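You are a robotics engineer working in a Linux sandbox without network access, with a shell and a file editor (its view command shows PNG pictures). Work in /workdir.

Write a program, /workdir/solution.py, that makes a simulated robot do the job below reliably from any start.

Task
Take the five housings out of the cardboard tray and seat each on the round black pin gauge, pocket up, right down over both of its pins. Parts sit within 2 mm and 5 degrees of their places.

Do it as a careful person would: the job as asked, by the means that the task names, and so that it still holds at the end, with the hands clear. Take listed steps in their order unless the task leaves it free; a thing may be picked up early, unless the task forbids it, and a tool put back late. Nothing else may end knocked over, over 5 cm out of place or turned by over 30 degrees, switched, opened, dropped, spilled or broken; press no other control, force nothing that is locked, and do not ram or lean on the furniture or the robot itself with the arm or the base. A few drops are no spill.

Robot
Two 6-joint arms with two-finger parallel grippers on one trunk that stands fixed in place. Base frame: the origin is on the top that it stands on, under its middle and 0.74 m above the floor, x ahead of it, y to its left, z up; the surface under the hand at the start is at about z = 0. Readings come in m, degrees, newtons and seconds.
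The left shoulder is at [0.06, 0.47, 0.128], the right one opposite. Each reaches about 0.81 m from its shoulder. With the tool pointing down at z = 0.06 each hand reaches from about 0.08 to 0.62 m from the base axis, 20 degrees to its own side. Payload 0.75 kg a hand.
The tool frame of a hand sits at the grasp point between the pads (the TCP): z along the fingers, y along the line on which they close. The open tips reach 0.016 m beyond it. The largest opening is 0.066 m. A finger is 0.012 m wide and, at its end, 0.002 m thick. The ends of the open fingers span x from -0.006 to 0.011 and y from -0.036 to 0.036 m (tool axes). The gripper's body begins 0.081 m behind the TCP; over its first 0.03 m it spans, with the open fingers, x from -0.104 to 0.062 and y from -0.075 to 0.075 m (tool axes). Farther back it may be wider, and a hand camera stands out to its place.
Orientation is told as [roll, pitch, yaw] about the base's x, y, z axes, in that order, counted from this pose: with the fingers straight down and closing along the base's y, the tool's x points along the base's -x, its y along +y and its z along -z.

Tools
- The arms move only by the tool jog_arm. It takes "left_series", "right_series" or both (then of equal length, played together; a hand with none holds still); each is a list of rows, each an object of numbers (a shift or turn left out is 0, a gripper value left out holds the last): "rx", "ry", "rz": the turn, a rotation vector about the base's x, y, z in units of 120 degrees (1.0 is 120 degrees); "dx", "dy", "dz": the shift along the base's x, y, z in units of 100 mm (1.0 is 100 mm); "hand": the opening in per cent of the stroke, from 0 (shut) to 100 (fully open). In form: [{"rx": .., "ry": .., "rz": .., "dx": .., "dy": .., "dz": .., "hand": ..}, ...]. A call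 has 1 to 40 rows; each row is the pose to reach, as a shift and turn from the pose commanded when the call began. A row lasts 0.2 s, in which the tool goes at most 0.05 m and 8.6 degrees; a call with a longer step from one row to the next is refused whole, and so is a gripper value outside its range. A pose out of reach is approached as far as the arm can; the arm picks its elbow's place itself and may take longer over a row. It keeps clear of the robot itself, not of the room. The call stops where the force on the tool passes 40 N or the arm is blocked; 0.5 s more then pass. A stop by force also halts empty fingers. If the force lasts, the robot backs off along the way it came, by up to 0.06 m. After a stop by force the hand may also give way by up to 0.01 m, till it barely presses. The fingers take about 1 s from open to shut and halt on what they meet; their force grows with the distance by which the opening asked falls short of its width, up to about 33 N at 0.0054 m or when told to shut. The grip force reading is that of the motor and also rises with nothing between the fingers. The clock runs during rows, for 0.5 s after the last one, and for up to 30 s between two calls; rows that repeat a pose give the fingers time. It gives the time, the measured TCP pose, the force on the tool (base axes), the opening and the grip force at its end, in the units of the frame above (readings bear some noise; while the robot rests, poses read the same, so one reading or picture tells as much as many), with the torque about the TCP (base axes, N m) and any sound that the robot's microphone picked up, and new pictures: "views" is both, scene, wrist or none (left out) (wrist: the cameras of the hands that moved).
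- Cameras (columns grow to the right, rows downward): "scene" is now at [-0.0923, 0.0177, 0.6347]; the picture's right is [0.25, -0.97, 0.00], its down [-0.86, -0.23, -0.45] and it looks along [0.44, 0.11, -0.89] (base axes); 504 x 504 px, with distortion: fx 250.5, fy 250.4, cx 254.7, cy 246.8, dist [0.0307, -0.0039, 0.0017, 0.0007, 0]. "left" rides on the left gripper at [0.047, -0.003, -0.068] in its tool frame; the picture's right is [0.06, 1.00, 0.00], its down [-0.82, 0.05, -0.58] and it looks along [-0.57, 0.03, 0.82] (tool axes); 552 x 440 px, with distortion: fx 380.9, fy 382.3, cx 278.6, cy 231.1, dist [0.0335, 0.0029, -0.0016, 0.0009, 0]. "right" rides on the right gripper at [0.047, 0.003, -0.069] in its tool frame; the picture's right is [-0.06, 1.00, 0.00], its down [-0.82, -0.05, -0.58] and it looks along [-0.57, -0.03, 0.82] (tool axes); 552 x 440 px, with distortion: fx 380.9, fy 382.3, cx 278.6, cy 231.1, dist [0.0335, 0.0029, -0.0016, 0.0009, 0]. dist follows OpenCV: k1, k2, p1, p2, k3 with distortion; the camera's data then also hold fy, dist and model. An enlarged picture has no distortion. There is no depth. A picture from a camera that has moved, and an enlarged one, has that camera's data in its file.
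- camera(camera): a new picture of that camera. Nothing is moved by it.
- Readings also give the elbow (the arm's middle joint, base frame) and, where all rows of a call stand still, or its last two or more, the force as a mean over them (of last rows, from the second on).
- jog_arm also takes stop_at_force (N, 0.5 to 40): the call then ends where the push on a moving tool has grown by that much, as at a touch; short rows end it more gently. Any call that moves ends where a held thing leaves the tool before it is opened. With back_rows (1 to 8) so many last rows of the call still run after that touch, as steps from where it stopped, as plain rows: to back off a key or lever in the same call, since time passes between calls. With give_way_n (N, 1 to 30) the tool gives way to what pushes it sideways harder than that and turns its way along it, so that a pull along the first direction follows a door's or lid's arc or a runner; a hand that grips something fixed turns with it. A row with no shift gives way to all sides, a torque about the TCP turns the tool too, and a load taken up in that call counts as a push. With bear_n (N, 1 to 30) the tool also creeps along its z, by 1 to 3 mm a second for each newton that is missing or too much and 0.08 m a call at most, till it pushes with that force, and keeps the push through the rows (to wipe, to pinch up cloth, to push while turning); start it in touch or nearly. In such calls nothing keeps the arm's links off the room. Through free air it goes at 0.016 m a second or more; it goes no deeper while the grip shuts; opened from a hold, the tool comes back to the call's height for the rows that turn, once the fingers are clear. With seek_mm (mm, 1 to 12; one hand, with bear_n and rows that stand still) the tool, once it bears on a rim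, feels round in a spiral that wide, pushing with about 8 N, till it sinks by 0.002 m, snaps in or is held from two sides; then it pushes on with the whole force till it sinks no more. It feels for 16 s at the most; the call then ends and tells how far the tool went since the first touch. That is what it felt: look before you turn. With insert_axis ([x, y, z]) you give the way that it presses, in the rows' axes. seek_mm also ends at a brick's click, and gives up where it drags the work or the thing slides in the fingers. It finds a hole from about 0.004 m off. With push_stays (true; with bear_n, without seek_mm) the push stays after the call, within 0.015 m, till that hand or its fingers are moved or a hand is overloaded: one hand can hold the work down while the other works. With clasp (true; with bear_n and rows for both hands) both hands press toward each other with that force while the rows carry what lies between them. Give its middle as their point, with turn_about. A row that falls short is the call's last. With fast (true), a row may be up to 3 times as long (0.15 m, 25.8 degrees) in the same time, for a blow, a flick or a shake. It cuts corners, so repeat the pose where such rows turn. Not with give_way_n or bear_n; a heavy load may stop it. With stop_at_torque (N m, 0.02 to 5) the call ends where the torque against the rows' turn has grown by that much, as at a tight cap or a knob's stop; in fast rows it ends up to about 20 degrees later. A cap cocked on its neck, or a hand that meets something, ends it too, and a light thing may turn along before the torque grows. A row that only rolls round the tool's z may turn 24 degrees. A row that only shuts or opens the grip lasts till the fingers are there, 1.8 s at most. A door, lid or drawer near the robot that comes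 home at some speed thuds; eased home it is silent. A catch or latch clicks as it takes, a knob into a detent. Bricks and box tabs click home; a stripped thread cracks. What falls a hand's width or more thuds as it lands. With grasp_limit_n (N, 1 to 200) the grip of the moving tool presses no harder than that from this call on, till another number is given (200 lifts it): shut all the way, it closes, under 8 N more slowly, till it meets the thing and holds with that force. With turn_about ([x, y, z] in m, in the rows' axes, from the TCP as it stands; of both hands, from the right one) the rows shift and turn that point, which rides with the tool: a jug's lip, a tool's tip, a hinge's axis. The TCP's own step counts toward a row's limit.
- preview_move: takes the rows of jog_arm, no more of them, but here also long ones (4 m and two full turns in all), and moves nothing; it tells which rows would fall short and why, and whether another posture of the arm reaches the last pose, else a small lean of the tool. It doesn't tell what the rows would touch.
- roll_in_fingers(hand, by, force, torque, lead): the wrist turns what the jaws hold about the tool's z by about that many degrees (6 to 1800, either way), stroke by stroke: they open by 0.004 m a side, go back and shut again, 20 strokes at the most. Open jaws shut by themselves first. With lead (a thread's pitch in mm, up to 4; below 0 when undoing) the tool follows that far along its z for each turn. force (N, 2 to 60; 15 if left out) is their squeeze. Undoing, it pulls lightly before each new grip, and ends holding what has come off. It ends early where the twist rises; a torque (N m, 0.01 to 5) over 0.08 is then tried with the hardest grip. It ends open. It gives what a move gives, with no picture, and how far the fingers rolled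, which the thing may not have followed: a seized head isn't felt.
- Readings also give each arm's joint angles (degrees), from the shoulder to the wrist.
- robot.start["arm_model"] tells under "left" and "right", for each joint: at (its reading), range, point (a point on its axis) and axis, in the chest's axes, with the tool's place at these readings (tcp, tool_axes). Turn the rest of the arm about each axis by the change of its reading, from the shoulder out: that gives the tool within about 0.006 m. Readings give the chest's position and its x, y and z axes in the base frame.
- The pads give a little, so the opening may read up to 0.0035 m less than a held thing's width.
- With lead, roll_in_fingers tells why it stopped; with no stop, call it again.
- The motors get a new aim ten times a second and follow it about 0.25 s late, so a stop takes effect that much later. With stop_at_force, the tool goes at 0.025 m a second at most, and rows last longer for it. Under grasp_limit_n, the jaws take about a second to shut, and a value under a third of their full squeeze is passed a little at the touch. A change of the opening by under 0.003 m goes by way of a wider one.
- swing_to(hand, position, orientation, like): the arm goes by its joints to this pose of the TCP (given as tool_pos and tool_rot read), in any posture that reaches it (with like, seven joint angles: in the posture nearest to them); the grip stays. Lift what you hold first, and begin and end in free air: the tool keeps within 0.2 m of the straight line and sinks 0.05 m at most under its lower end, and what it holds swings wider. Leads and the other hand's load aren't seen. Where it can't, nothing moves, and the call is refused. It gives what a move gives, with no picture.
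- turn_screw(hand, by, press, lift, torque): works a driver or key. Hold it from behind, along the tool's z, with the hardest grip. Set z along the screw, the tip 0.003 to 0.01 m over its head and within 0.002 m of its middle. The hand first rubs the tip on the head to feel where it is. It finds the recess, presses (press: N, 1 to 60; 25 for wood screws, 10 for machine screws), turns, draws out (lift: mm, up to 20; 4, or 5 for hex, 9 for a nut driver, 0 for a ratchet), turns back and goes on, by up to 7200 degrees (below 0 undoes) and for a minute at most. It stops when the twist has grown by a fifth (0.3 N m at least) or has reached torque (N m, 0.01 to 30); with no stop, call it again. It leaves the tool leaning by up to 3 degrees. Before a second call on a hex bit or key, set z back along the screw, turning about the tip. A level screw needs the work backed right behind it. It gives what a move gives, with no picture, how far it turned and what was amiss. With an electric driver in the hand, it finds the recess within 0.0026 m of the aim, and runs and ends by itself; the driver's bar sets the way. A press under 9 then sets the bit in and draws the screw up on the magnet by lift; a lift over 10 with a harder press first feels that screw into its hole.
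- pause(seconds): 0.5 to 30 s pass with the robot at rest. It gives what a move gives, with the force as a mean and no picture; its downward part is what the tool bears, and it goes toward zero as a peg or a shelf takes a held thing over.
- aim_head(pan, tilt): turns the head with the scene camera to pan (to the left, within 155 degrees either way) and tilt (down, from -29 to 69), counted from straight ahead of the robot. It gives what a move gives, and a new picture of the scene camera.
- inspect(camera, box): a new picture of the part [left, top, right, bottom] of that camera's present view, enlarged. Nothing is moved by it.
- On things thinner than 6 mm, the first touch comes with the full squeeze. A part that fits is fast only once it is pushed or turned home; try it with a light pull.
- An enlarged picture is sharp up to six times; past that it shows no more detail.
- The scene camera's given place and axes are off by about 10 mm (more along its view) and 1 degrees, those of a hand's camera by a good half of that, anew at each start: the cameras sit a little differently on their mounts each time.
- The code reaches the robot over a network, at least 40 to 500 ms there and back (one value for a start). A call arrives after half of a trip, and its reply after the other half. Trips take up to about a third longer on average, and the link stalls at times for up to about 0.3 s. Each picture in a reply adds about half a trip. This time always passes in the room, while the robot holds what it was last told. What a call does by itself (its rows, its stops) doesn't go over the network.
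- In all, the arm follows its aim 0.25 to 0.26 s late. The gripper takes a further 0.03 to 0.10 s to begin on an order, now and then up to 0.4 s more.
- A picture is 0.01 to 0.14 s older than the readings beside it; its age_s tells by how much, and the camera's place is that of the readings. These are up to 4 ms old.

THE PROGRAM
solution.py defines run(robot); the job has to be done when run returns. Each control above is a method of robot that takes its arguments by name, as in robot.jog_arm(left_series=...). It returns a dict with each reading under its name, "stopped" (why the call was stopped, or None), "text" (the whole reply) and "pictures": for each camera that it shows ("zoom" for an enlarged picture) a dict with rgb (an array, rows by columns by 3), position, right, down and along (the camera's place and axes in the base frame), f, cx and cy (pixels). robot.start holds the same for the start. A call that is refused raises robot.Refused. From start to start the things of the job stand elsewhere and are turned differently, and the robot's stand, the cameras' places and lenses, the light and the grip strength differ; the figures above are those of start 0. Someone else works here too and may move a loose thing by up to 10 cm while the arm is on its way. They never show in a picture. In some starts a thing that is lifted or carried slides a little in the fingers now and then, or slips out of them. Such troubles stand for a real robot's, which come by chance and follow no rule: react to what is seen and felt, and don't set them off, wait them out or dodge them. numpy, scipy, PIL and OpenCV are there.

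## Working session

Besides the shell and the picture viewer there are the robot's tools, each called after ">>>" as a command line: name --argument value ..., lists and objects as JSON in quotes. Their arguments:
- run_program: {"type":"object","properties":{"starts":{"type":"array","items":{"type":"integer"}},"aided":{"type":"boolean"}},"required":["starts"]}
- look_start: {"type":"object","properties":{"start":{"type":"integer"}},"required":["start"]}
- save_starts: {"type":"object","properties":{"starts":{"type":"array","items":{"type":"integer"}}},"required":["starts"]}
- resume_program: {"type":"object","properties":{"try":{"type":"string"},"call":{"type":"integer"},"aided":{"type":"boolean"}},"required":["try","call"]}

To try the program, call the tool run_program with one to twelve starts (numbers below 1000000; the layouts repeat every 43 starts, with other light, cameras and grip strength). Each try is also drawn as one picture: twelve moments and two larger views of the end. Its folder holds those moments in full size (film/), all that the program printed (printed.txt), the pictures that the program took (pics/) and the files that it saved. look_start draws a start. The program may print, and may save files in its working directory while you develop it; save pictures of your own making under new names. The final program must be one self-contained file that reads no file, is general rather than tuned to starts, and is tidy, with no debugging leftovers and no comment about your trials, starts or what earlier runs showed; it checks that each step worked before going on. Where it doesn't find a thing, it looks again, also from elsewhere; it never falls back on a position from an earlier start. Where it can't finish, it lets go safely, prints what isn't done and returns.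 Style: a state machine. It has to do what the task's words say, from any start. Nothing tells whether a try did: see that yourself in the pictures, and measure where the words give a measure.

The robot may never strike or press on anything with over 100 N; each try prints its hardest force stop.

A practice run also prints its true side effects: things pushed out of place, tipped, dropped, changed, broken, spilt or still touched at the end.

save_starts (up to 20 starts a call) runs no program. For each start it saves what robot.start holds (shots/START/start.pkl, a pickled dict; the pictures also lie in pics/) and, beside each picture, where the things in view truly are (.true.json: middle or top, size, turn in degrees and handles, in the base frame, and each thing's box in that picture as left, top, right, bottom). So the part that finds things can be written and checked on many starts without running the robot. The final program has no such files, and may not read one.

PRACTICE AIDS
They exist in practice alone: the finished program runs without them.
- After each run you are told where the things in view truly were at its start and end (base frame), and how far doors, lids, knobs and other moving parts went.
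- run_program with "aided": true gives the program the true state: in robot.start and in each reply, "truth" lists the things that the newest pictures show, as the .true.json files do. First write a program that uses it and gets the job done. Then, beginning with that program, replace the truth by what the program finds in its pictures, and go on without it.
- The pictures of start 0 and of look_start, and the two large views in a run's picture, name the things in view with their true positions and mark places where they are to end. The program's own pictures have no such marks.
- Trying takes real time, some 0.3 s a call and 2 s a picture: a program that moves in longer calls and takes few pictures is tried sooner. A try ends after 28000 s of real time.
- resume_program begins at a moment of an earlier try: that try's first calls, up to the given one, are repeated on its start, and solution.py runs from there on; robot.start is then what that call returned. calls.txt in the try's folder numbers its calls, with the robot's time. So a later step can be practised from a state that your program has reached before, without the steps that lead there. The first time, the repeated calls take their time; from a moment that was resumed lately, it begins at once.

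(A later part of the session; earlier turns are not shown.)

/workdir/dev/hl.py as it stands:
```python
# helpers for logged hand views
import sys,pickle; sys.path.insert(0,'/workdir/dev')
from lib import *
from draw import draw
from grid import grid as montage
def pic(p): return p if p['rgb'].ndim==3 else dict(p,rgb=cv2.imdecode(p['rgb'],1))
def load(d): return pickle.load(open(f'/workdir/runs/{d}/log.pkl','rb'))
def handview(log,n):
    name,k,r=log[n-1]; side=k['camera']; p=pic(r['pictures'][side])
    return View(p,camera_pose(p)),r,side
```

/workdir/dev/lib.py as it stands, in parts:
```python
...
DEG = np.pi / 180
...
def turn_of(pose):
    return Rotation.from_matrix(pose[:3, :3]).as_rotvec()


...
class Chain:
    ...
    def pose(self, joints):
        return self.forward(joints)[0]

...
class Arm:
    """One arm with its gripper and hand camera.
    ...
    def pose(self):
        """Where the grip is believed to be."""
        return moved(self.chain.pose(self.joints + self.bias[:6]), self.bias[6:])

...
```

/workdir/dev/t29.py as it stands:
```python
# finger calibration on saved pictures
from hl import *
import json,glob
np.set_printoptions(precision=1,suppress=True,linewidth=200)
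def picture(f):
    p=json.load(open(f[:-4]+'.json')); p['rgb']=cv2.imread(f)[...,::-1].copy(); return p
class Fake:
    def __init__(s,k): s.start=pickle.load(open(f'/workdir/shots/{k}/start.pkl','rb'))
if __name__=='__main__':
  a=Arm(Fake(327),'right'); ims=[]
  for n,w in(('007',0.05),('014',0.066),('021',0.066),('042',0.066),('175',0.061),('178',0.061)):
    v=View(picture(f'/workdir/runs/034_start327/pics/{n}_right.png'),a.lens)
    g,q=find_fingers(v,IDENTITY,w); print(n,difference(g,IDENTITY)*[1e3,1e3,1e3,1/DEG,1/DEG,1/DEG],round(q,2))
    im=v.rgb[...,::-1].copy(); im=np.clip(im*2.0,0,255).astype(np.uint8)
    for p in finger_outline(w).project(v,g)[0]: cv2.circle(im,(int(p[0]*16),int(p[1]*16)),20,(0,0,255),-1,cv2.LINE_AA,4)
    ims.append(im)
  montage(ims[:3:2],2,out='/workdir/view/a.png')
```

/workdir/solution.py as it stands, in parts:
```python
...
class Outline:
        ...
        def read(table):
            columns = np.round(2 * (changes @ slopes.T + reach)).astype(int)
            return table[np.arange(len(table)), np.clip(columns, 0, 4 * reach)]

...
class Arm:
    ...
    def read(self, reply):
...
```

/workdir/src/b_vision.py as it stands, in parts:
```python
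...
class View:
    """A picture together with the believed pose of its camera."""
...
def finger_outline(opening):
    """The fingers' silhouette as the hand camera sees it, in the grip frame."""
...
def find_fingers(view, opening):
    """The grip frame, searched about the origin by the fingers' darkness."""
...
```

```bash
cd /workdir && cat build.sh && ls src dev && grep -n "def find_fingers" -A75 src/*.py | cut -d- -f3- | head -120
```

```text
#!/bin/bash
# usage: build.sh [dev tail files...]
cd /workdir; cat src/*.py "$@" > solution.py; cat src/*.py > dev/lib.py
dev:
b1.py
br.sh
br2.sh
common.py
draw.py
e1.py
e2.py
e3.py
e4.py
edge_fit.pkl
f1.py
f2.py
fi.py
final_ddfd9143.py
final_f0c09d7f.py
g1.pkl
g1.py
g2.py
g3.py
g4.py
g5.py
gauges.pkl
grid.py
h1.pkl
h1.py
h2.pkl
h2.py
hl.py
kin.py
lag.npy
lib.py
lib_before.py
mont.py
p1.py
pl.py
pl2.py
plot.py
s1.py
s2.py
st.py
stat.py
sub.py
t1.py
t10.py
t11.py
t12.py
t13.py
t14.py
t15.py
t16.py
t17.py
t18.py
t19.py
t2.py
t20.py
t21.py
t22.py
t23.py
t24.py
t25.py
t26.py
t27.py
t28.py
t29.py
t3.py
t30.py
t31.py
t32.py
t33.py
t4.pkl
t4.py
t5.py
t6.py
t7.py
t8.py
t9.py
tail_ctl.py
tail_dev.py
tail_drop.py
tail_drop2.py
tail_perch.py
tail_pole.py
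tail_resume.py
tail_survey.py
tail_topple.py
top.py
v1.py
v2.py
v3.py
v4.py
v5.py
v6.py
w1.py
w2.py
which.py

src:
a_geometry.py
b_vision.py
c_arm.py
d_bench.py
e_plan.py
f_job.py
src/b_vision.py:427:def find_fingers(view, opening):
    """The grip frame, searched about the origin by the fingers' darkness."""
    def ranked(centre, steps, width):
        shifts = centre + grid(steps, steps, steps)
        pixels = view.project(outline.points + shifts[:, None])
        contrast = sample(brightness, pixels - width * across) - sample(brightness, pixels + width * across)
        return shifts[np.argsort(-np.clip(contrast, -0.5, 0.5).mean(1))]

    outline = finger_outline(opening)
    across = outline.project(view, IDENTITY)[1] * outline.sense[:, None]
    brightness = np.log(view.smooth.max(2) + 10)
    options = [frame(ranked(rough, span(0.003, 0.0005), 3)[0]) for rough in ranked(0, span(0.021, 0.0015), 7)[:6]]
    fits = [outline.fit(view, option, (4, 3, 2, 2), leeway(0.01, 0.01, 0.23, 0.23)) for option in options]
    return best_of(*(Sighting(pose, outline.quality(view, pose)) for pose in fits))


def ring_scores(field, radii):
    """At each pixel, how well circles of these radii about it follow the picture's edges."""
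    half = int(max(radii)) + 3
    down, right = np.mgrid[-half:half + 1, -half:half + 1]
    weight = sum(np.exp(-((np.hypot(down, right) - radius) / 0.8) ** 2) for radius in radii)
    doubled = np.exp(2j * np.arctan2(down, right)) * weight / weight.sum()
    return sum(cv2.filter2D(field[..., k], -1, kernel.astype(np.float32), borderType=cv2.BORDER_CONSTANT)
               for k, kernel in enumerate((doubled.real, doubled.imag)))


def find_rims(view, low, high, floor, scales, step, least):
    """Level poses, best first, at which a housing's rim may lie."""
    points, image, seen = view.plan(low, high, floor + HOUSING_HEIGHT, step)
    field = direction_field(image, 0.8, 0.03) * ndimage.binary_erosion(seen, iterations=2)[..., None]
    scores = np.stack([ring_scores(field, np.array([BODY_RADIUS, POCKET_RADIUS]) * scale / step) for scale in scales])
    reach = int(0.006 / step) | 1
    return [frame(view.eye + (points[row, column] - view.eye) / scales[k] - (0, 0, HOUSING_HEIGHT))
            for k, row, column in peaks(scores, (3, reach, reach), least)]


def heading_score(view, pose):
    """How much the ear and the screw holes speak for this heading, or against it; 0 if hidden."""
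    return (HEADING_MARKS.agreement(view, pose) - 0.3).sum() / len(HEADING_MARKS.points)


def measure_from_aside(view, pose, slack):
    """Fit a housing that does not turn its pocket to the camera. A hidden ear is taken to rest on the floor."""
    def score(option):
        return (housing_shown(view, option).agreement(view, option) - 0.3).sum() - 200 * unrest(option)

    body = housing_shown(view, pose).only("body")
    pose = body.explore(view, body.slide(view, pose, slack[0]), slack)
    pose = max((pose @ level_frame((0, 0, 0), yaw) for yaw in sorted(span(slack[5], 4 * DEG), key=abs)), key=score)
    pose = housing_shown(view, pose).fit(view, pose, (2.5, 2, 1.5, 1.5), slack)
    return Sighting(pose, housing_shown(view, pose).support(view, pose))


def measure_housing(view, pose, slack):
    """Fit a housing that is within this leeway of a pose."""
    eye = place(inverse(pose), view.eye)
    if eye[2] < 0.55 * np.linalg.norm(eye):
        return measure_from_aside(view, pose, slack)
    pose = RINGS.explore(view, RINGS.slide(view, pose, slack[0]), slack)
    if RINGS.quality(view, pose) > 0.3:
        turned = [pose @ level_frame((0, 0, 0), yaw) for yaw in sorted(span(slack[5], 2 * DEG), key=abs)]
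        pose = HOUSING.fit(view, max(turned, key=lambda option: heading_score(view, option)), (2.5, 2, 1.5, 1.5), slack)
    return Sighting(pose, HOUSING.quality(view, pose, 0.45) + min(heading_score(view, pose), 0))


def find_housings(view, low, high, floor, scales, slack, tries=14):
    """The housings in a region of the picture, best first."""
    found = []
    for rim in find_rims(view, low, high, floor, scales, 0.001, 0.2)[:tries]:
        if not any(seen.quality > 0.7 and spacing(seen.pose, rim) < 0.035 for seen in found):
            found.append(measure_housing(view, rim, slack))
    return distinct(found)


def find_busy_places(view, low, high):
    """Places, best first, where edges of all directions crowd together as they do on a housing."""
```

```bash
cd /workdir && cat dev/t33.py && wc -l src/*.py
```

```text
# start-up measurements on saved starts
from t29 import *
from multiprocessing import Pool
def one(k):
    r=Fake(k); st=r.start; out=[k]
    for side in('left','right'):
        a=Arm(r,side); s=find_fingers(View(st['pictures'][side],a.lens),a.opening)
        out+=[s.quality,np.abs(s.pose[:3,3]).max()*1e3,np.linalg.norm(turn_of(s.pose))/DEG,np.median(st['pictures'][side]['rgb'])]
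    p=st['pictures']['scene']; v=View(p,camera_pose(p))
    T=json.load(open(f'/workdir/shots/{k}/pics/000_scene.true.json'))['things']; t=[x for x in T if 'tray' in x['name']][0]
    s=find_tray(v,TABLE_LOW,TABLE_HIGH)
    out+=[s.quality,np.linalg.norm(s.pose[:2,3]-t['centre'][:2])*1e3,np.median(p['rgb']),*(100*np.diff(np.log(np.median(p['rgb'],(0,1)))))]
    return out
if __name__=='__main__':
    A=np.array(Pool(2).map(one,range(1000,1080),2)); np.save('/tmp/su.npy',A); np.set_printoptions(precision=2)
    print('k | left q,shift,turn,bright | right same | tray q,err,bright,cast')
    for name,key in(('finger q',A[:,[1,5]].min(1)),('shift',-A[:,[2,6]].max(1)),('dark',A[:,[4,8,11]].min(1)),('bright',-A[:,[4,8,11]].max(1)),('tray q',A[:,9]),('tray err',-A[:,10])):
        print(name); print(A[np.argsort(key)[:4]])
  128 src/a_geometry.py
  610 src/b_vision.py
  275 src/c_arm.py
  181 src/d_bench.py
  200 src/e_plan.py
  513 src/f_job.py
 1907 total
```

```bash
cd /workdir && cat src/f_job.py
```

```text
# ---------------------------------------------------------------- the job

PATIENCE = 90   # spent by every move begun, every trouble and every vain search
TRAVEL_HEIGHT = 0.11
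TILES = grid([0.12, 0.36, 0.6], span(0.48, 0.24), [0])

FROM_THE_HEAD = leeway(0.006, 0.003, 1, 180)
AT_FIRST_SIGHT = leeway(0.004, 0.005, 5, 180)
WHEN_TOPPLED = leeway(0.018, 0.006, 5, 20)
AT_REST = leeway(0.005, 0.003, 1.5, 4)
IN_THE_FINGERS = leeway(0.006, 0.004, 4, 8)
AFTER_A_SLIDE = leeway(0.015, 0.008, 12, 24)
ON_ARRIVAL = leeway(0.012, 0.005, 2, 2)
OFF_COURSE = leeway(0.03, 0.01, 5, 5)


def misfit(pose, goal):
    """Level offset and height at the worse of the two holes, and tilt, of a housing against a pose."""
    relative = inverse(goal) @ pose
    holes = np.array([(0, 0, 0), (EAR_OFFSET, 0, 0)])
    offsets = place(relative, holes) - holes
    return np.linalg.norm(offsets[:, :2], axis=1).max(), offsets[:, 2].max(), tilt_of(relative)


def nearest_first(points, centre):
    return sorted(points, key=lambda point: np.linalg.norm(point[:2] - centre[:2]))


class Job:
    """The state machine. Each state is a method that returns the next state.

    prepare > locate_gauge > meet_gauge > survey > choose > approach > take > carry, and then
    either set_down > survey, or line_up > lower > release > check > survey, until finish.
    seek and sweep look for a missing housing, and shove frees one that cannot be gripped;
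    recover and put_aside follow any trouble.
    """

    def __init__(self, robot):
        self.robot = robot
        self.arms = [Arm(robot, side) for side in ("left", "right")]
        self.head = Head(robot)
        self.bench = Bench([arm.chain.shoulder for arm in self.arms])
        self.seater = None      # the arm on the gauge's side
        self.gauge_bias = None  # that arm's bias when it last saw the gauge
        self.move = None        # the carry under way
        self.held = None        # the pose of the housing in the grip frame
        self.left_at = None     # where a housing last left the fingers, unless it is seated
        self.accounted = 0      # how many housings were known when last counted
        self.patience = PATIENCE

    def run(self):
        state = self.prepare
        while state:
            try:
                state = state()
            except (Trouble, ValueError, self.robot.Refused) as trouble:
                print(f"{state.__name__}: {trouble}")
                self.patience -= 1
                state = self.recover if self.patience > -6 else None
        missing = COUNT - len(self.bench.placed)
        print(f"Not done: {missing} of the {COUNT} housings not seated." if missing else "All housings are seated.")

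    # ---- moving

    def rise(self, arm):
        if arm.pose[2, 3] < TRAVEL_HEIGHT - 0.015:
            arm.glide(arm.chain.unfolded(raised(arm.pose, TRAVEL_HEIGHT - arm.pose[2, 3])), 0.012)

    def park(self, but=None):
        for arm in self.arms:
            if arm is not but and spacing(arm.pose, arm.parking) > 0.03:
                self.rise(arm)
                arm.glide(arm.parking)

    def go_to_look(self, arm, pose):
        self.park(but=arm)
        self.rise(arm)
        if arm.opening < STROKE - 0.002:
            arm.set_opening(STROKE)
        arm.glide(arm.chain.unfolded(pose, 0.015))
        return arm.look()

    def let_go(self):
        arm = self.move.arm
        arm.set_opening(self.move.grasp.opening)
        self.left_at, self.held = (arm.pose @ self.held)[:3, 3], None

    # ---- looking

    def correct_head(self, change):
        """Correct the head camera's pose, and with it the gauge and the bench's edges that it shows."""
        self.head.correct(change)
        gauge = change @ self.bench.gauge
        self.bench.gauge = level_frame(gauge[:3, 3], yaw_of(gauge))
        for arm in self.arms:
            arm.chain.limit = self.bench.edge(self.head.wide, np.sign(arm.chain.shoulder[1])) + 0.033

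    def search(self, centre, half=0.13):
        """The loose housings that the head camera shows about a place."""
        bench = self.bench
        view = self.head.enlarge(centre, half + 0.02)
        bench.hide_walls(view)
        found = find_housings(view, centre[:2] - half, centre[:2] + half, 0, [1], FROM_THE_HEAD)
        for seen in found:
            position, sight = seen.pose[:3, 3], seen.pose[:3, 3] - view.eye
            on_floor = position + sight * (bench.floor_at(position) - position[2]) / sight[2]
            seen.pose = level_frame(on_floor, yaw_of(seen.pose))
        return [seen for seen in found if not (bench.on_gauge(seen.pose[:3, 3]) or bench.given_up(seen.pose))]

    def search_toppled(self, view, centre, half, but=None):
        """The first housing, if any, that a picture shows lying any way about a place besides the known ones."""
        bench = self.bench
        bench.hide_walls(view)
        for pose in bench.housings():
            if pose is not but:
                hide_housing(view, pose)
        for spot in find_busy_places(view, centre[:2] - half, centre[:2] + half)[:3]:
            seen = find_toppled(view, spot, bench.floor_at(spot))
            if seen.quality > CLEAR_FIT and not bench.given_up(seen.pose):
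                return [seen]
        return []

    def find_again(self, view, housing):
        """The pose at which a hand camera shows a housing that it has come to take."""
        centre = place(housing, MIDDLE)
        found = []
        if not toppled(housing):
            scales = np.arange(0.88, 1.13, 0.03)
            found = find_housings(view, centre[:2] - 0.06, centre[:2] + 0.06, housing[2, 3], scales, AT_FIRST_SIGHT, 8)
            found = [seen for seen in found if spacing(seen.pose, housing) < 0.03]
        if not found:
            found = self.search_toppled(view, centre, 0.04, housing)
        if toppled(housing):
            expected = measure_housing(view, housing, WHEN_TOPPLED)
            found = [seen for seen in found if seen.quality > expected.quality + 0.04] or distinct([expected])
        return found[0].pose if found and spacing(found[0].pose, housing) < 0.04 else None

    def check_stations(self):
        """Strike off the seated housings that the head camera no longer shows as seated."""
        bench = self.bench
        if bench.placed:
            view = self.head.enlarge(bench.gauge[:3, 3], 0.13)
            for number, pose in list(bench.placed.items()):
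                seen = measure_housing(view, pose, AT_REST)
                if seen.quality < GOOD_FIT or np.linalg.norm(difference(seen.pose, pose)[3:]) > 4 * DEG:
                    self.left_at = bench.placed.pop(number)[:3, 3]

    def sight_housing(self):
        """Measure the housing that the fingers are nearing."""
        move = self.move
        view = move.arm.look()
        self.bench.hide_walls(view)
        seen = measure_housing(view, move.housing, AT_REST)
        if seen.quality < GOOD_FIT or misfit(seen.pose, move.housing)[0] > 0.006:
            raise Trouble("the housing is no longer where it was")
        self.take_in(seen.pose)

    def take_in(self, seen):
        """Correct the arm by a surveyed housing; a stray one is itself corrected."""
        if self.bench.is_stray(self.move.housing):
            self.move.housing[:] = seen
        else:
            self.move.arm.correct(seen, self.move.housing)

    def sight_held(self):
        """Measure how the housing sits in the fingers; gives the picture without it.

        A toppled housing may show too few edges; for it, the fingers' opening is proof enough.
        """
        arm = self.move.arm
        if not self.move.grasp.holds_at(arm.opening):
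            raise Trouble("the fingers hold no housing")
        view = arm.look()
        seen = measure_housing(view, arm.pose @ self.held, IN_THE_FINGERS)
        if seen.quality < 0.72:
            seen = best_of(seen, measure_housing(view, arm.pose @ self.held, AFTER_A_SLIDE))
        if seen.quality > GOOD_FIT:
            self.held = inverse(arm.pose) @ seen.pose
        elif not toppled(self.move.housing):
            raise Trouble("the housing does not show in the fingers")
        hide_housing(view, arm.pose @ self.held)
        return view

    def sight_gauge(self, view, arm, needed=True):
        """Measure the gauge, and correct the arm by it."""
        gauge, stations = self.bench.gauge, self.bench.placed
        for pose in self.bench.loose + self.bench.strays:
            hide_housing(view, pose)
        seen = measure_gauge(view, gauge, stations, ON_ARRIVAL)
        if seen.quality < 0.65:
            by_pins = find_gauge(view, gauge, 0.048, 10 * DEG).pose
            seen = best_of(seen, measure_gauge(view, seen.pose, stations, OFF_COURSE),
                           measure_gauge(view, by_pins, stations, ON_ARRIVAL))
        if seen.quality > GOOD_FIT:
            arm.correct(seen.pose, gauge)
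            self.gauge_bias = arm.bias.copy()
        elif needed:
            raise Trouble("the hand camera does not show the gauge")

    def enter(self, pose, view):
        """Enter a housing that a hand camera has measured, as seated or as a stray; gives the next state."""
        bench = self.bench
        for number in bench.free_stations():
            offset, height, tilt = misfit(pose, bench.station(number))
            if offset < 0.0018 and height < 0.0018 and tilt < 3.5 * DEG:
                bench.placed[number], self.left_at = bench.station(number), None
                return self.survey
        bench.add_stray(pose, view.eye)
        return self.choose

    # ---- states

    def prepare(self):
        """Park the arms and learn how their cameras sit; after a trouble, against another background."""
        troubles = PATIENCE - self.patience
        for arm in self.arms:
            if not arm.calibrated:
                arm.swing(arm.joints_for(moved(arm.parking, turn=(0, 0, troubles % 3 * 40 * DEG))))
                arm.set_opening(0.05)
                arm.calibrate(max(0.86 - 0.01 * troubles, 0.7))
        return self.locate_gauge

    def locate_gauge(self):
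        self.head.turn()
        for disc in find_discs(self.head.overview(), TABLE_LOW, TABLE_HIGH)[:4]:
            seen = find_gauge(self.head.enlarge(disc, 0.13), level_frame(disc, 0), 0.012, 36 * DEG)
            if seen.quality > GOOD_FIT:
                self.bench.gauge = seen.pose
                self.correct_head(levelling(seen.pose, self.head.wide.eye, PLATE_HEIGHT))
                return self.meet_gauge
        raise Trouble("the gauge is not in view")

    def meet_gauge(self):
        """Show the gauge to the nearer arm, which will seat the housings; after a trouble, from another height."""
        centre, height = self.bench.gauge[:3, 3], 0.11 + self.patience % 3 * 0.02
        arm = nearer_first(self.arms, centre)[0]
        above = level_frame(centre, arm.chain.bearing(centre)) @ frame((-0.06, 0, height)) @ POINTING_DOWN
        self.sight_gauge(self.go_to_look(arm, above), arm)
        self.correct_head(frame(arm.bias[6:] * (-1, -1, 0)))
        arm.bias[6:8] = 0
        self.seater, self.gauge_bias = arm, arm.bias.copy()
        return self.survey

    def survey(self):
        """With the arms out of the way, find the tray and the housings."""
        bench = self.bench
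        self.move = None
        self.park()
        wide = self.head.overview()
        self.check_stations()
        if len(bench.placed) == COUNT:
            return self.finish
        tray = find_tray(wide, TABLE_LOW, TABLE_HIGH)
        if tray is None or tray.quality < GOOD_FIT:
            self.head.turn()
            raise Trouble("the tray is not in view")
        bench.tray = tray.pose
        likely = [] if self.left_at is None else [self.left_at]
        likely += [place(bench.tray, (0, y, 0)) for y in (-0.11, 0.11)]
        for pose in bench.loose:
            if np.abs(np.array(likely) - pose[:3, 3]).max(1).min() > 0.12:
                likely.append(pose[:3, 3])
        wanted = self.accounted if self.accounted > len(bench.placed) else COUNT
        found = []
        for centre in likely + nearest_first(TILES, bench.tray[:3, 3]):
            found = distinct(found + self.search(centre))
            bench.loose = [seen.pose for seen in found[:COUNT - len(bench.placed)]]
            bench.strays = [stray for stray in bench.strays
                            if all(wide.gap(stray, pose) > 0.02 for pose in bench.loose)]
            if len(bench.housings()) >= wanted:
                break
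        if len(bench.housings()) < max(self.accounted, len(bench.placed) + 1):
            return self.seek
        self.accounted = len(bench.housings())
        return self.choose

    def seek(self):
        """Look with the head camera for a housing that does not lie flat on the bench."""
        bench = self.bench
        centre = bench.tray[:3, 3] if self.left_at is None else self.left_at
        for seen in self.search_toppled(self.head.enlarge(centre, 0.15), centre, 0.13):
            bench.add_stray(seen.pose, self.head.wide.eye)
            self.accounted = len(bench.housings())
            return self.choose
        return self.sweep

    def sweep(self):
        """Look with the hand cameras for a housing that the head camera does not show."""
        bench = self.bench
        bench.map_clutter(self.head.wide)
        first = bench.tray[:3, 3] if self.left_at is None else self.left_at * (1, 1, 0)
        for spot in [first] + nearest_first(grid(np.arange(0.12, 0.6, 0.14), span(0.5, 0.14), [0]), first):
            arm = nearer_first(self.arms, spot)[0]
            above = level_frame(spot, arm.chain.bearing(spot)) @ frame((-0.04, 0, 0.15)) @ POINTING_DOWN
            body = place(above, gripper_points(STROKE)[1])
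            if arm.chain.reserve(above) < 0 or bench.clearance(body, spot).min() < 0.02:
                continue
            view = self.go_to_look(arm, above)
            found = find_housings(view, spot[:2] - 0.1, spot[:2] + 0.1, 0, np.arange(0.94, 1.32, 0.03), AT_FIRST_SIGHT)
            for seen in bench.unknown(view, found) or bench.unknown(view, self.search_toppled(view, spot, 0.08)):
                self.accounted = len(bench.housings()) + 1
                return self.enter(seen.pose, view)
        self.accounted = len(bench.housings())
        self.patience -= 15
        self.head.turn()
        raise Trouble("a housing is missing")

    def choose(self):
        """Plan the next move. A housing that offers no hold is looked at anew, from close by."""
        bench = self.bench
        self.patience -= 1
        if self.patience <= 0:
            return self.finish
        bench.map_clutter(self.head.wide)
        self.move = next(filter(None, plans(bench, self.seater, self.arms)), None)
        if self.move:
            return self.approach
        housing = bench.housings()[0]
        bench.forget(housing)
        bench.failed_grasps.clear()
        self.left_at = housing[:3, 3]
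        self.patience -= 5
        return self.sweep

    def approach(self):
        """From above the housing, make sure that it lies as planned."""
        move, bench = self.move, self.bench
        arm, housing, stray = move.arm, move.housing, bench.is_stray(move.housing)
        standoff = (0.028, 0, -0.115) if stray else (0.012, 0, -0.1)
        view = self.go_to_look(arm, housing @ move.grasp.grip @ frame(standoff))
        seen = self.find_again(view, housing)
        if seen is None:
            arm.bias[:] = 0
            raise Trouble("the housing is not where it was")
        relative, shift = inverse(housing) @ seen, spacing(seen, housing)
        if tilt_of(relative) > 12 * DEG or (stray and shift > 0.025):
            bench.forget(housing)
            return self.enter(seen, view)
        if abs(yaw_of(relative)) > 8 * DEG:
            housing[:] = housing @ level_frame((0, 0, 0), yaw_of(relative))
            return self.choose
        bias = arm.bias.copy()
        self.take_in(seen)
        if stray or shift < 0.006:
            return self.shove if isinstance(move.grasp, Shove) else self.take
        self.park()
        view = self.head.enlarge(housing[:3, 3], 0.07)
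        bench.hide_walls(view)
        again = measure_housing(view, housing, FROM_THE_HEAD)
        if again.quality < GOOD_FIT or view.gap(again.pose, housing) > 0.003:
            arm.bias = bias
            raise Trouble("the housing has been moved")
        return self.choose

    def shove(self):
        """Push the housing out of its tight place with the shut fingers."""
        move = self.move
        arm, start = move.arm, move.housing @ move.grasp.grip
        arm.set_opening(0)
        arm.settle(raised(start, 0.06), 0.002)
        arm.glide(start, 0.004, learn=False)
        if arm.pose[2, 3] > start[2, 3] + 0.006:
            raise Trouble("the fingers do not get down behind the housing")
        arm.glide(moved(start, move.grasp.push), 0.005, learn=False)
        self.bench.forget(move.housing)
        self.left_at = move.goal[:3, 3]
        return self.survey

    def take(self):
        """Go down around the housing, looking on the way, and grip it."""
        move, bench = self.move, self.bench
        arm, grasp = move.arm, move.grasp
        arm.set_opening(grasp.opening)
        for distance, tolerance in ((0.06, 0.002), (0.022, 0.0006), (0, 0.0008)):
            arm.settle(move.housing @ grasp.grip @ frame((0, 0, -distance)), tolerance)
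            self.sight_housing()
        grip = move.housing @ grasp.grip
        arm.settle(grip, 0.0008)
        x, y, depth = place(inverse(grip), arm.pose[:3, 3])
        if np.linalg.norm([x, y, min(depth, 0)]) > 0.003:
            raise Trouble("the fingers do not get down around the housing")
        arm.set_opening(0)
        self.held = inverse(arm.pose) @ move.housing
        try:
            self.sight_held()
        except Trouble:
            self.let_go()
            raise
        bench.forget(move.housing)
        return self.carry

    def carry(self):
        """Lift the housing clear of what lies on its way, and bring it over its goal."""
        move = self.move
        arm = move.arm
        height = max(self.bench.highest_between(move.housing, move.goal), lowest(move.housing)) + 0.025
        for _ in range(3):
            arm.glide(raised(arm.pose, height - lowest(arm.pose @ self.held)), 0.008)
            self.sight_held()
            if lowest(arm.pose @ self.held) > height - 0.006:
                break
        if move.station is not None:
            arm.bias = self.gauge_bias.copy()
        arm.glide(raised(move.goal, height - lowest(move.goal)) @ inverse(self.held))
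        view = self.sight_held()
        if move.station is None:
            return self.set_down
        self.sight_gauge(view, arm)
        return self.line_up

    def set_down(self):
        """Lower the housing until the bench holds the hand back, and let go.

        The steps are the shorter the more the arm is folded, since it is then the stiffer.
        """
        arm, goal = self.move.arm, self.move.goal @ inverse(self.held)
        step = 0.01 * spacing(goal, frame(arm.chain.shoulder))
        arm.glide(raised(goal, 0.007), 0.008, learn=False)
        for height in np.arange(0.007 - step, -0.02, -step):
            before = arm.pose[2, 3]
            arm.glide(raised(goal, height), 0.004, learn=False)
            if before - arm.pose[2, 3] < 0.5 * step:
                break
        arm.relax()
        self.let_go()
        return self.survey

    def line_up(self):
        """Bring both holes over their pins."""
        move = self.move
        arm = move.arm
        move.tries += 1
        for height in (0.028,) + (0.016,) * 6:
            above = raised(move.goal, height)
            arm.settle(above @ inverse(self.held), 0.001 if height > 0.02 else 0.0002)
            self.sight_gauge(self.sight_held(), arm)
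            offset, _, tilt = misfit(arm.pose @ self.held, above)
            if height < 0.02 and offset < 0.0008 and tilt < 1.5 * DEG:
                return self.lower
        raise Trouble("the housing does not line up with the pins")

    def lower(self):
        """Go down over the pins; lift and line up anew if the housing is held back."""
        move = self.move
        arm = move.arm
        for height in (0.009, 0.004, -0.002):
            arm.nudge(raised(move.goal, height) @ inverse(self.held), learn=False)
            self.sight_gauge(self.sight_held(), arm, needed=False)
            gap = misfit(arm.pose @ self.held, move.goal)[1]
            if gap < (0.001 if height > 0 else 0.003):
                return self.release
            if gap - height > 0.006:
                break
        if move.tries > 3:
            raise Trouble("the housing does not go down over the pins")
        arm.glide(raised(arm.pose, 0.028 - gap), 0.005)
        return self.line_up

    def release(self):
        arm = self.move.arm
        arm.relax()
        self.let_go()
        arm.glide(raised(arm.pose, 0.035), 0.006)
        return self.check

    def check(self):
        """Measure the released housing against the gauge."""
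        arm = self.move.arm
        view = arm.look()
        seen = measure_housing(view, self.move.goal, IN_THE_FINGERS)
        if seen.quality < GOOD_FIT:
            raise Trouble("the housing is not on its pins")
        from_grip = inverse(arm.pose) @ seen.pose
        hide_housing(view, seen.pose)
        self.sight_gauge(view, arm)
        return self.enter(arm.pose @ from_grip, view)

    def recover(self):
        """Get the hands free and clear, and go back to looking."""
        move = self.move
        if move and any(pose is move.housing for pose in self.bench.housings()):
            self.bench.failed_grasps.append((move.grasp, move.housing))
            self.bench.forget(move.housing)
            self.left_at = move.housing[:3, 3]
        if self.held is not None:
            aloft = lowest(move.arm.pose @ self.held) > 0.01
            if aloft and move.grasp.holds_at(move.arm.opening) and self.patience > -3:
                return self.put_aside
            self.let_go()
        for arm in self.arms:
            arm.regain()
        if self.patience <= 0:
            return self.finish
        return self.survey if self.seater else self.prepare

    def put_aside(self):
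        """Take the held housing to another free spot, so that it can be gripped afresh."""
        move, bench = self.move, self.bench
        arm = move.arm
        arm.regain()
        self.rise(arm)
        spots = [spot for spot in free_spots(bench, (arm, self.seater), None) if spacing(frame(spot), move.goal) > 0.05]
        goal = choose_spot(bench, arm, move.grasp, self.seater, spots, None)
        move.goal = move.housing if goal is None else goal
        arm.glide(raised(move.goal, 0.09) @ inverse(self.held))
        return self.set_down

    def finish(self):
        self.park()


def run(robot):
    Job(robot).run()
```

```bash
cd /workdir && cat dev/t29.py | head -30; cat > dev/t34.py <<'EOF'
from t29 import *
import time
A=np.load('/tmp/su.npy')
print(np.percentile(A[:,[2,6]],[50,90,97,100]))
S=[]
for k in (1017,1039,1073,1057):
    r=Fake(k); st=r.start
    for side in('left','right'):
        a=Arm(r,side); t=time.process_time(); s=find_fingers(View(st['pictures'][side],a.lens),a.opening)
        print(k,side,round(s.quality,2),(s.pose[:3,3]*1e3).round(1),(turn_of(s.pose)/DEG).round(1),round(time.process_time()-t,2),len(finger_outline(a.opening).points))
EOF
cd dev && python t34.py
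```

```text
# finger calibration on saved pictures
from hl import *
import json,glob
np.set_printoptions(precision=1,suppress=True,linewidth=200)
def picture(f):
    p=json.load(open(f[:-4]+'.json')); p['rgb']=cv2.imread(f)[...,::-1].copy(); return p
class Fake:
    def __init__(s,k): s.start=pickle.load(open(f'/workdir/shots/{k}/start.pkl','rb'))
if __name__=='__main__':
  a=Arm(Fake(327),'right'); ims=[]
  for n,w in(('007',0.05),('014',0.066),('021',0.066),('042',0.066),('175',0.061),('178',0.061)):
    v=View(picture(f'/workdir/runs/034_start327/pics/{n}_right.png'),a.lens)
    g,q=find_fingers(v,IDENTITY,w); print(n,difference(g,IDENTITY)*[1e3,1e3,1e3,1/DEG,1/DEG,1/DEG],round(q,2))
    im=v.rgb[...,::-1].copy(); im=np.clip(im*2.0,0,255).astype(np.uint8)
    for p in finger_outline(w).project(v,g)[0]: cv2.circle(im,(int(p[0]*16),int(p[1]*16)),20,(0,0,255),-1,cv2.LINE_AA,4)
    ims.append(im)
  montage(ims[:3:2],2,out='/workdir/view/a.png')
[ 5.7 11.2 15.  22.7]
1017 left 0.99 [ 10.7  -1.  -22.7] [ 0.1 -0.1  0. ] 0.63 88
1017 right 0.96 [ -1.   -1.6 -14. ] [-0.4 -0.   0.3] 0.42 88
1039 left 0.9 [-6.5  1.8 19.8] [-0.  -0.1  0.2] 0.41 88
1039 right 0.93 [-3.3 -2.7  1. ] [ 0.1  0.1 -0.2] 0.47 88
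1073 left 0.86 [ 8.4 -3.3 -6.1] [0.3 0.  0. ] 0.47 88
1073 right 0.95 [-3.4 -4.8  2.2] [ 0.3 -0.2 -0.3] 0.66 88
1057 left 0.98 [-9.7  2.3 16.1] [ 0.1 -0.1 -0. ] 0.46 88
1057 right 0.98 [ 2.2  5.2 -8. ] [ 0.1  0.1 -0.3] 0.42 88
```

```bash
cd /workdir && cp /tmp/su.npy /tmp/su_old.npy && sed -i 's/shifts = centre + grid(steps, steps, steps)$/shifts = centre + grid(steps, steps, 1.6 * steps)/' src/b_vision.py && grep -n "1.6 \* steps" src/b_vision.py && ./build.sh && cat dev/t32.py | head -40; cd dev && cat > t35.py <<'EOF'
from t29 import *
from multiprocessing import Pool
def one(k):
    r=Fake(k); st=r.start; out=[k]
    for side in('left','right'):
        a=Arm(r,side); s=find_fingers(View(st['pictures'][side],a.lens),a.opening)
        out+=[s.quality,np.abs(s.pose[:3,3]).max()*1e3]
    return out
if __name__=='__main__':
    B=np.array(Pool(2).map(one,range(1000,1080),2)); A=np.load('/tmp/su_old.npy')[:,[0,1,2,5,6]]
    np.set_printoptions(precision=2)
    print(np.abs(A-B).max(0), B[:,[1,3]].min())
    a=Arm(Fake(327),'right')
    for n,w in(('007',0.05),('014',0.066),('021',0.066),('042',0.066)):
        s=find_fingers(View(picture(f'/workdir/runs/034_start327/pics/{n}_right.png'),a.lens),w); print(n,s.pose[:3,3]*1e3,s.quality)
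EOF
time python t35.py
```

```text
430:        shifts = centre + grid(steps, steps, 1.6 * steps)
from t29 import *
import lib_before as old, time
a=Arm(Fake(327),'right'); p=picture('/workdir/runs/034_start327/pics/007_right.png'); rng=np.random.default_rng(0); R=[]
for j in range(30):
    e=frame(rng.uniform(-0.003,0.003,3)*(j>0)); v=View(p,e@a.lens); t=time.time()
    s=find_fingers(v,0.05); t=time.time()-t; g,q=old.find_fingers(v,IDENTITY,0.05)
    R.append((q,s.quality,*((inverse(e)@s.pose)[:3,3]*1e3),t))
R=np.array(R); np.set_printoptions(precision=2); print('old bad',(R[:,0]<0.85).sum(),'new',R[:,1:].min(0),R[:,1:].max(0))
[0.   0.   0.01 0.   0.02] 0.8654960473486404
007 [-6.46 -2.6   3.65] 0.9767372647241976
014 [-6.5  -2.62  3.71] 0.9745779952195384
021 [-6.5  -2.61  3.71] 0.945231539700961
042 [-6.51 -2.61  3.72] 0.9300178567660974
real	0m41.263s
user	1m2.693s
sys	0m13.460s
```

```bash
cd /workdir && ./build.sh && awk 'length>120' solution.py | wc -l && python - <<'EOF'
import ast,re,collections
src=open('/workdir/solution.py').read()
t=ast.parse(src)
names=collections.Counter(re.findall(r'[A-Za-z_]\w*',src))
for n in ast.walk(t):
    if isinstance(n,(ast.FunctionDef,ast.ClassDef)) and names[n.name]<2: print('unused def',n.name)
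    if isinstance(n,ast.Name) and isinstance(n.ctx,ast.Store) and names[n.id]<2 and n.id!='_': print('unused name',n.id)
    if isinstance(n,ast.Attribute) and isinstance(n.ctx,ast.Store) and names[n.attr]<2: print('unused attr',n.attr)
import solution
EOF
grep -n "open(\|pickle\|imwrite\|truth" solution.py; md5sum solution.py; cp solution.py dev/final_$(md5sum solution.py | cut -c1-8).py
```

```text
0
49b4eca3baacbf7c389d9c42f14c1342  solution.py
```

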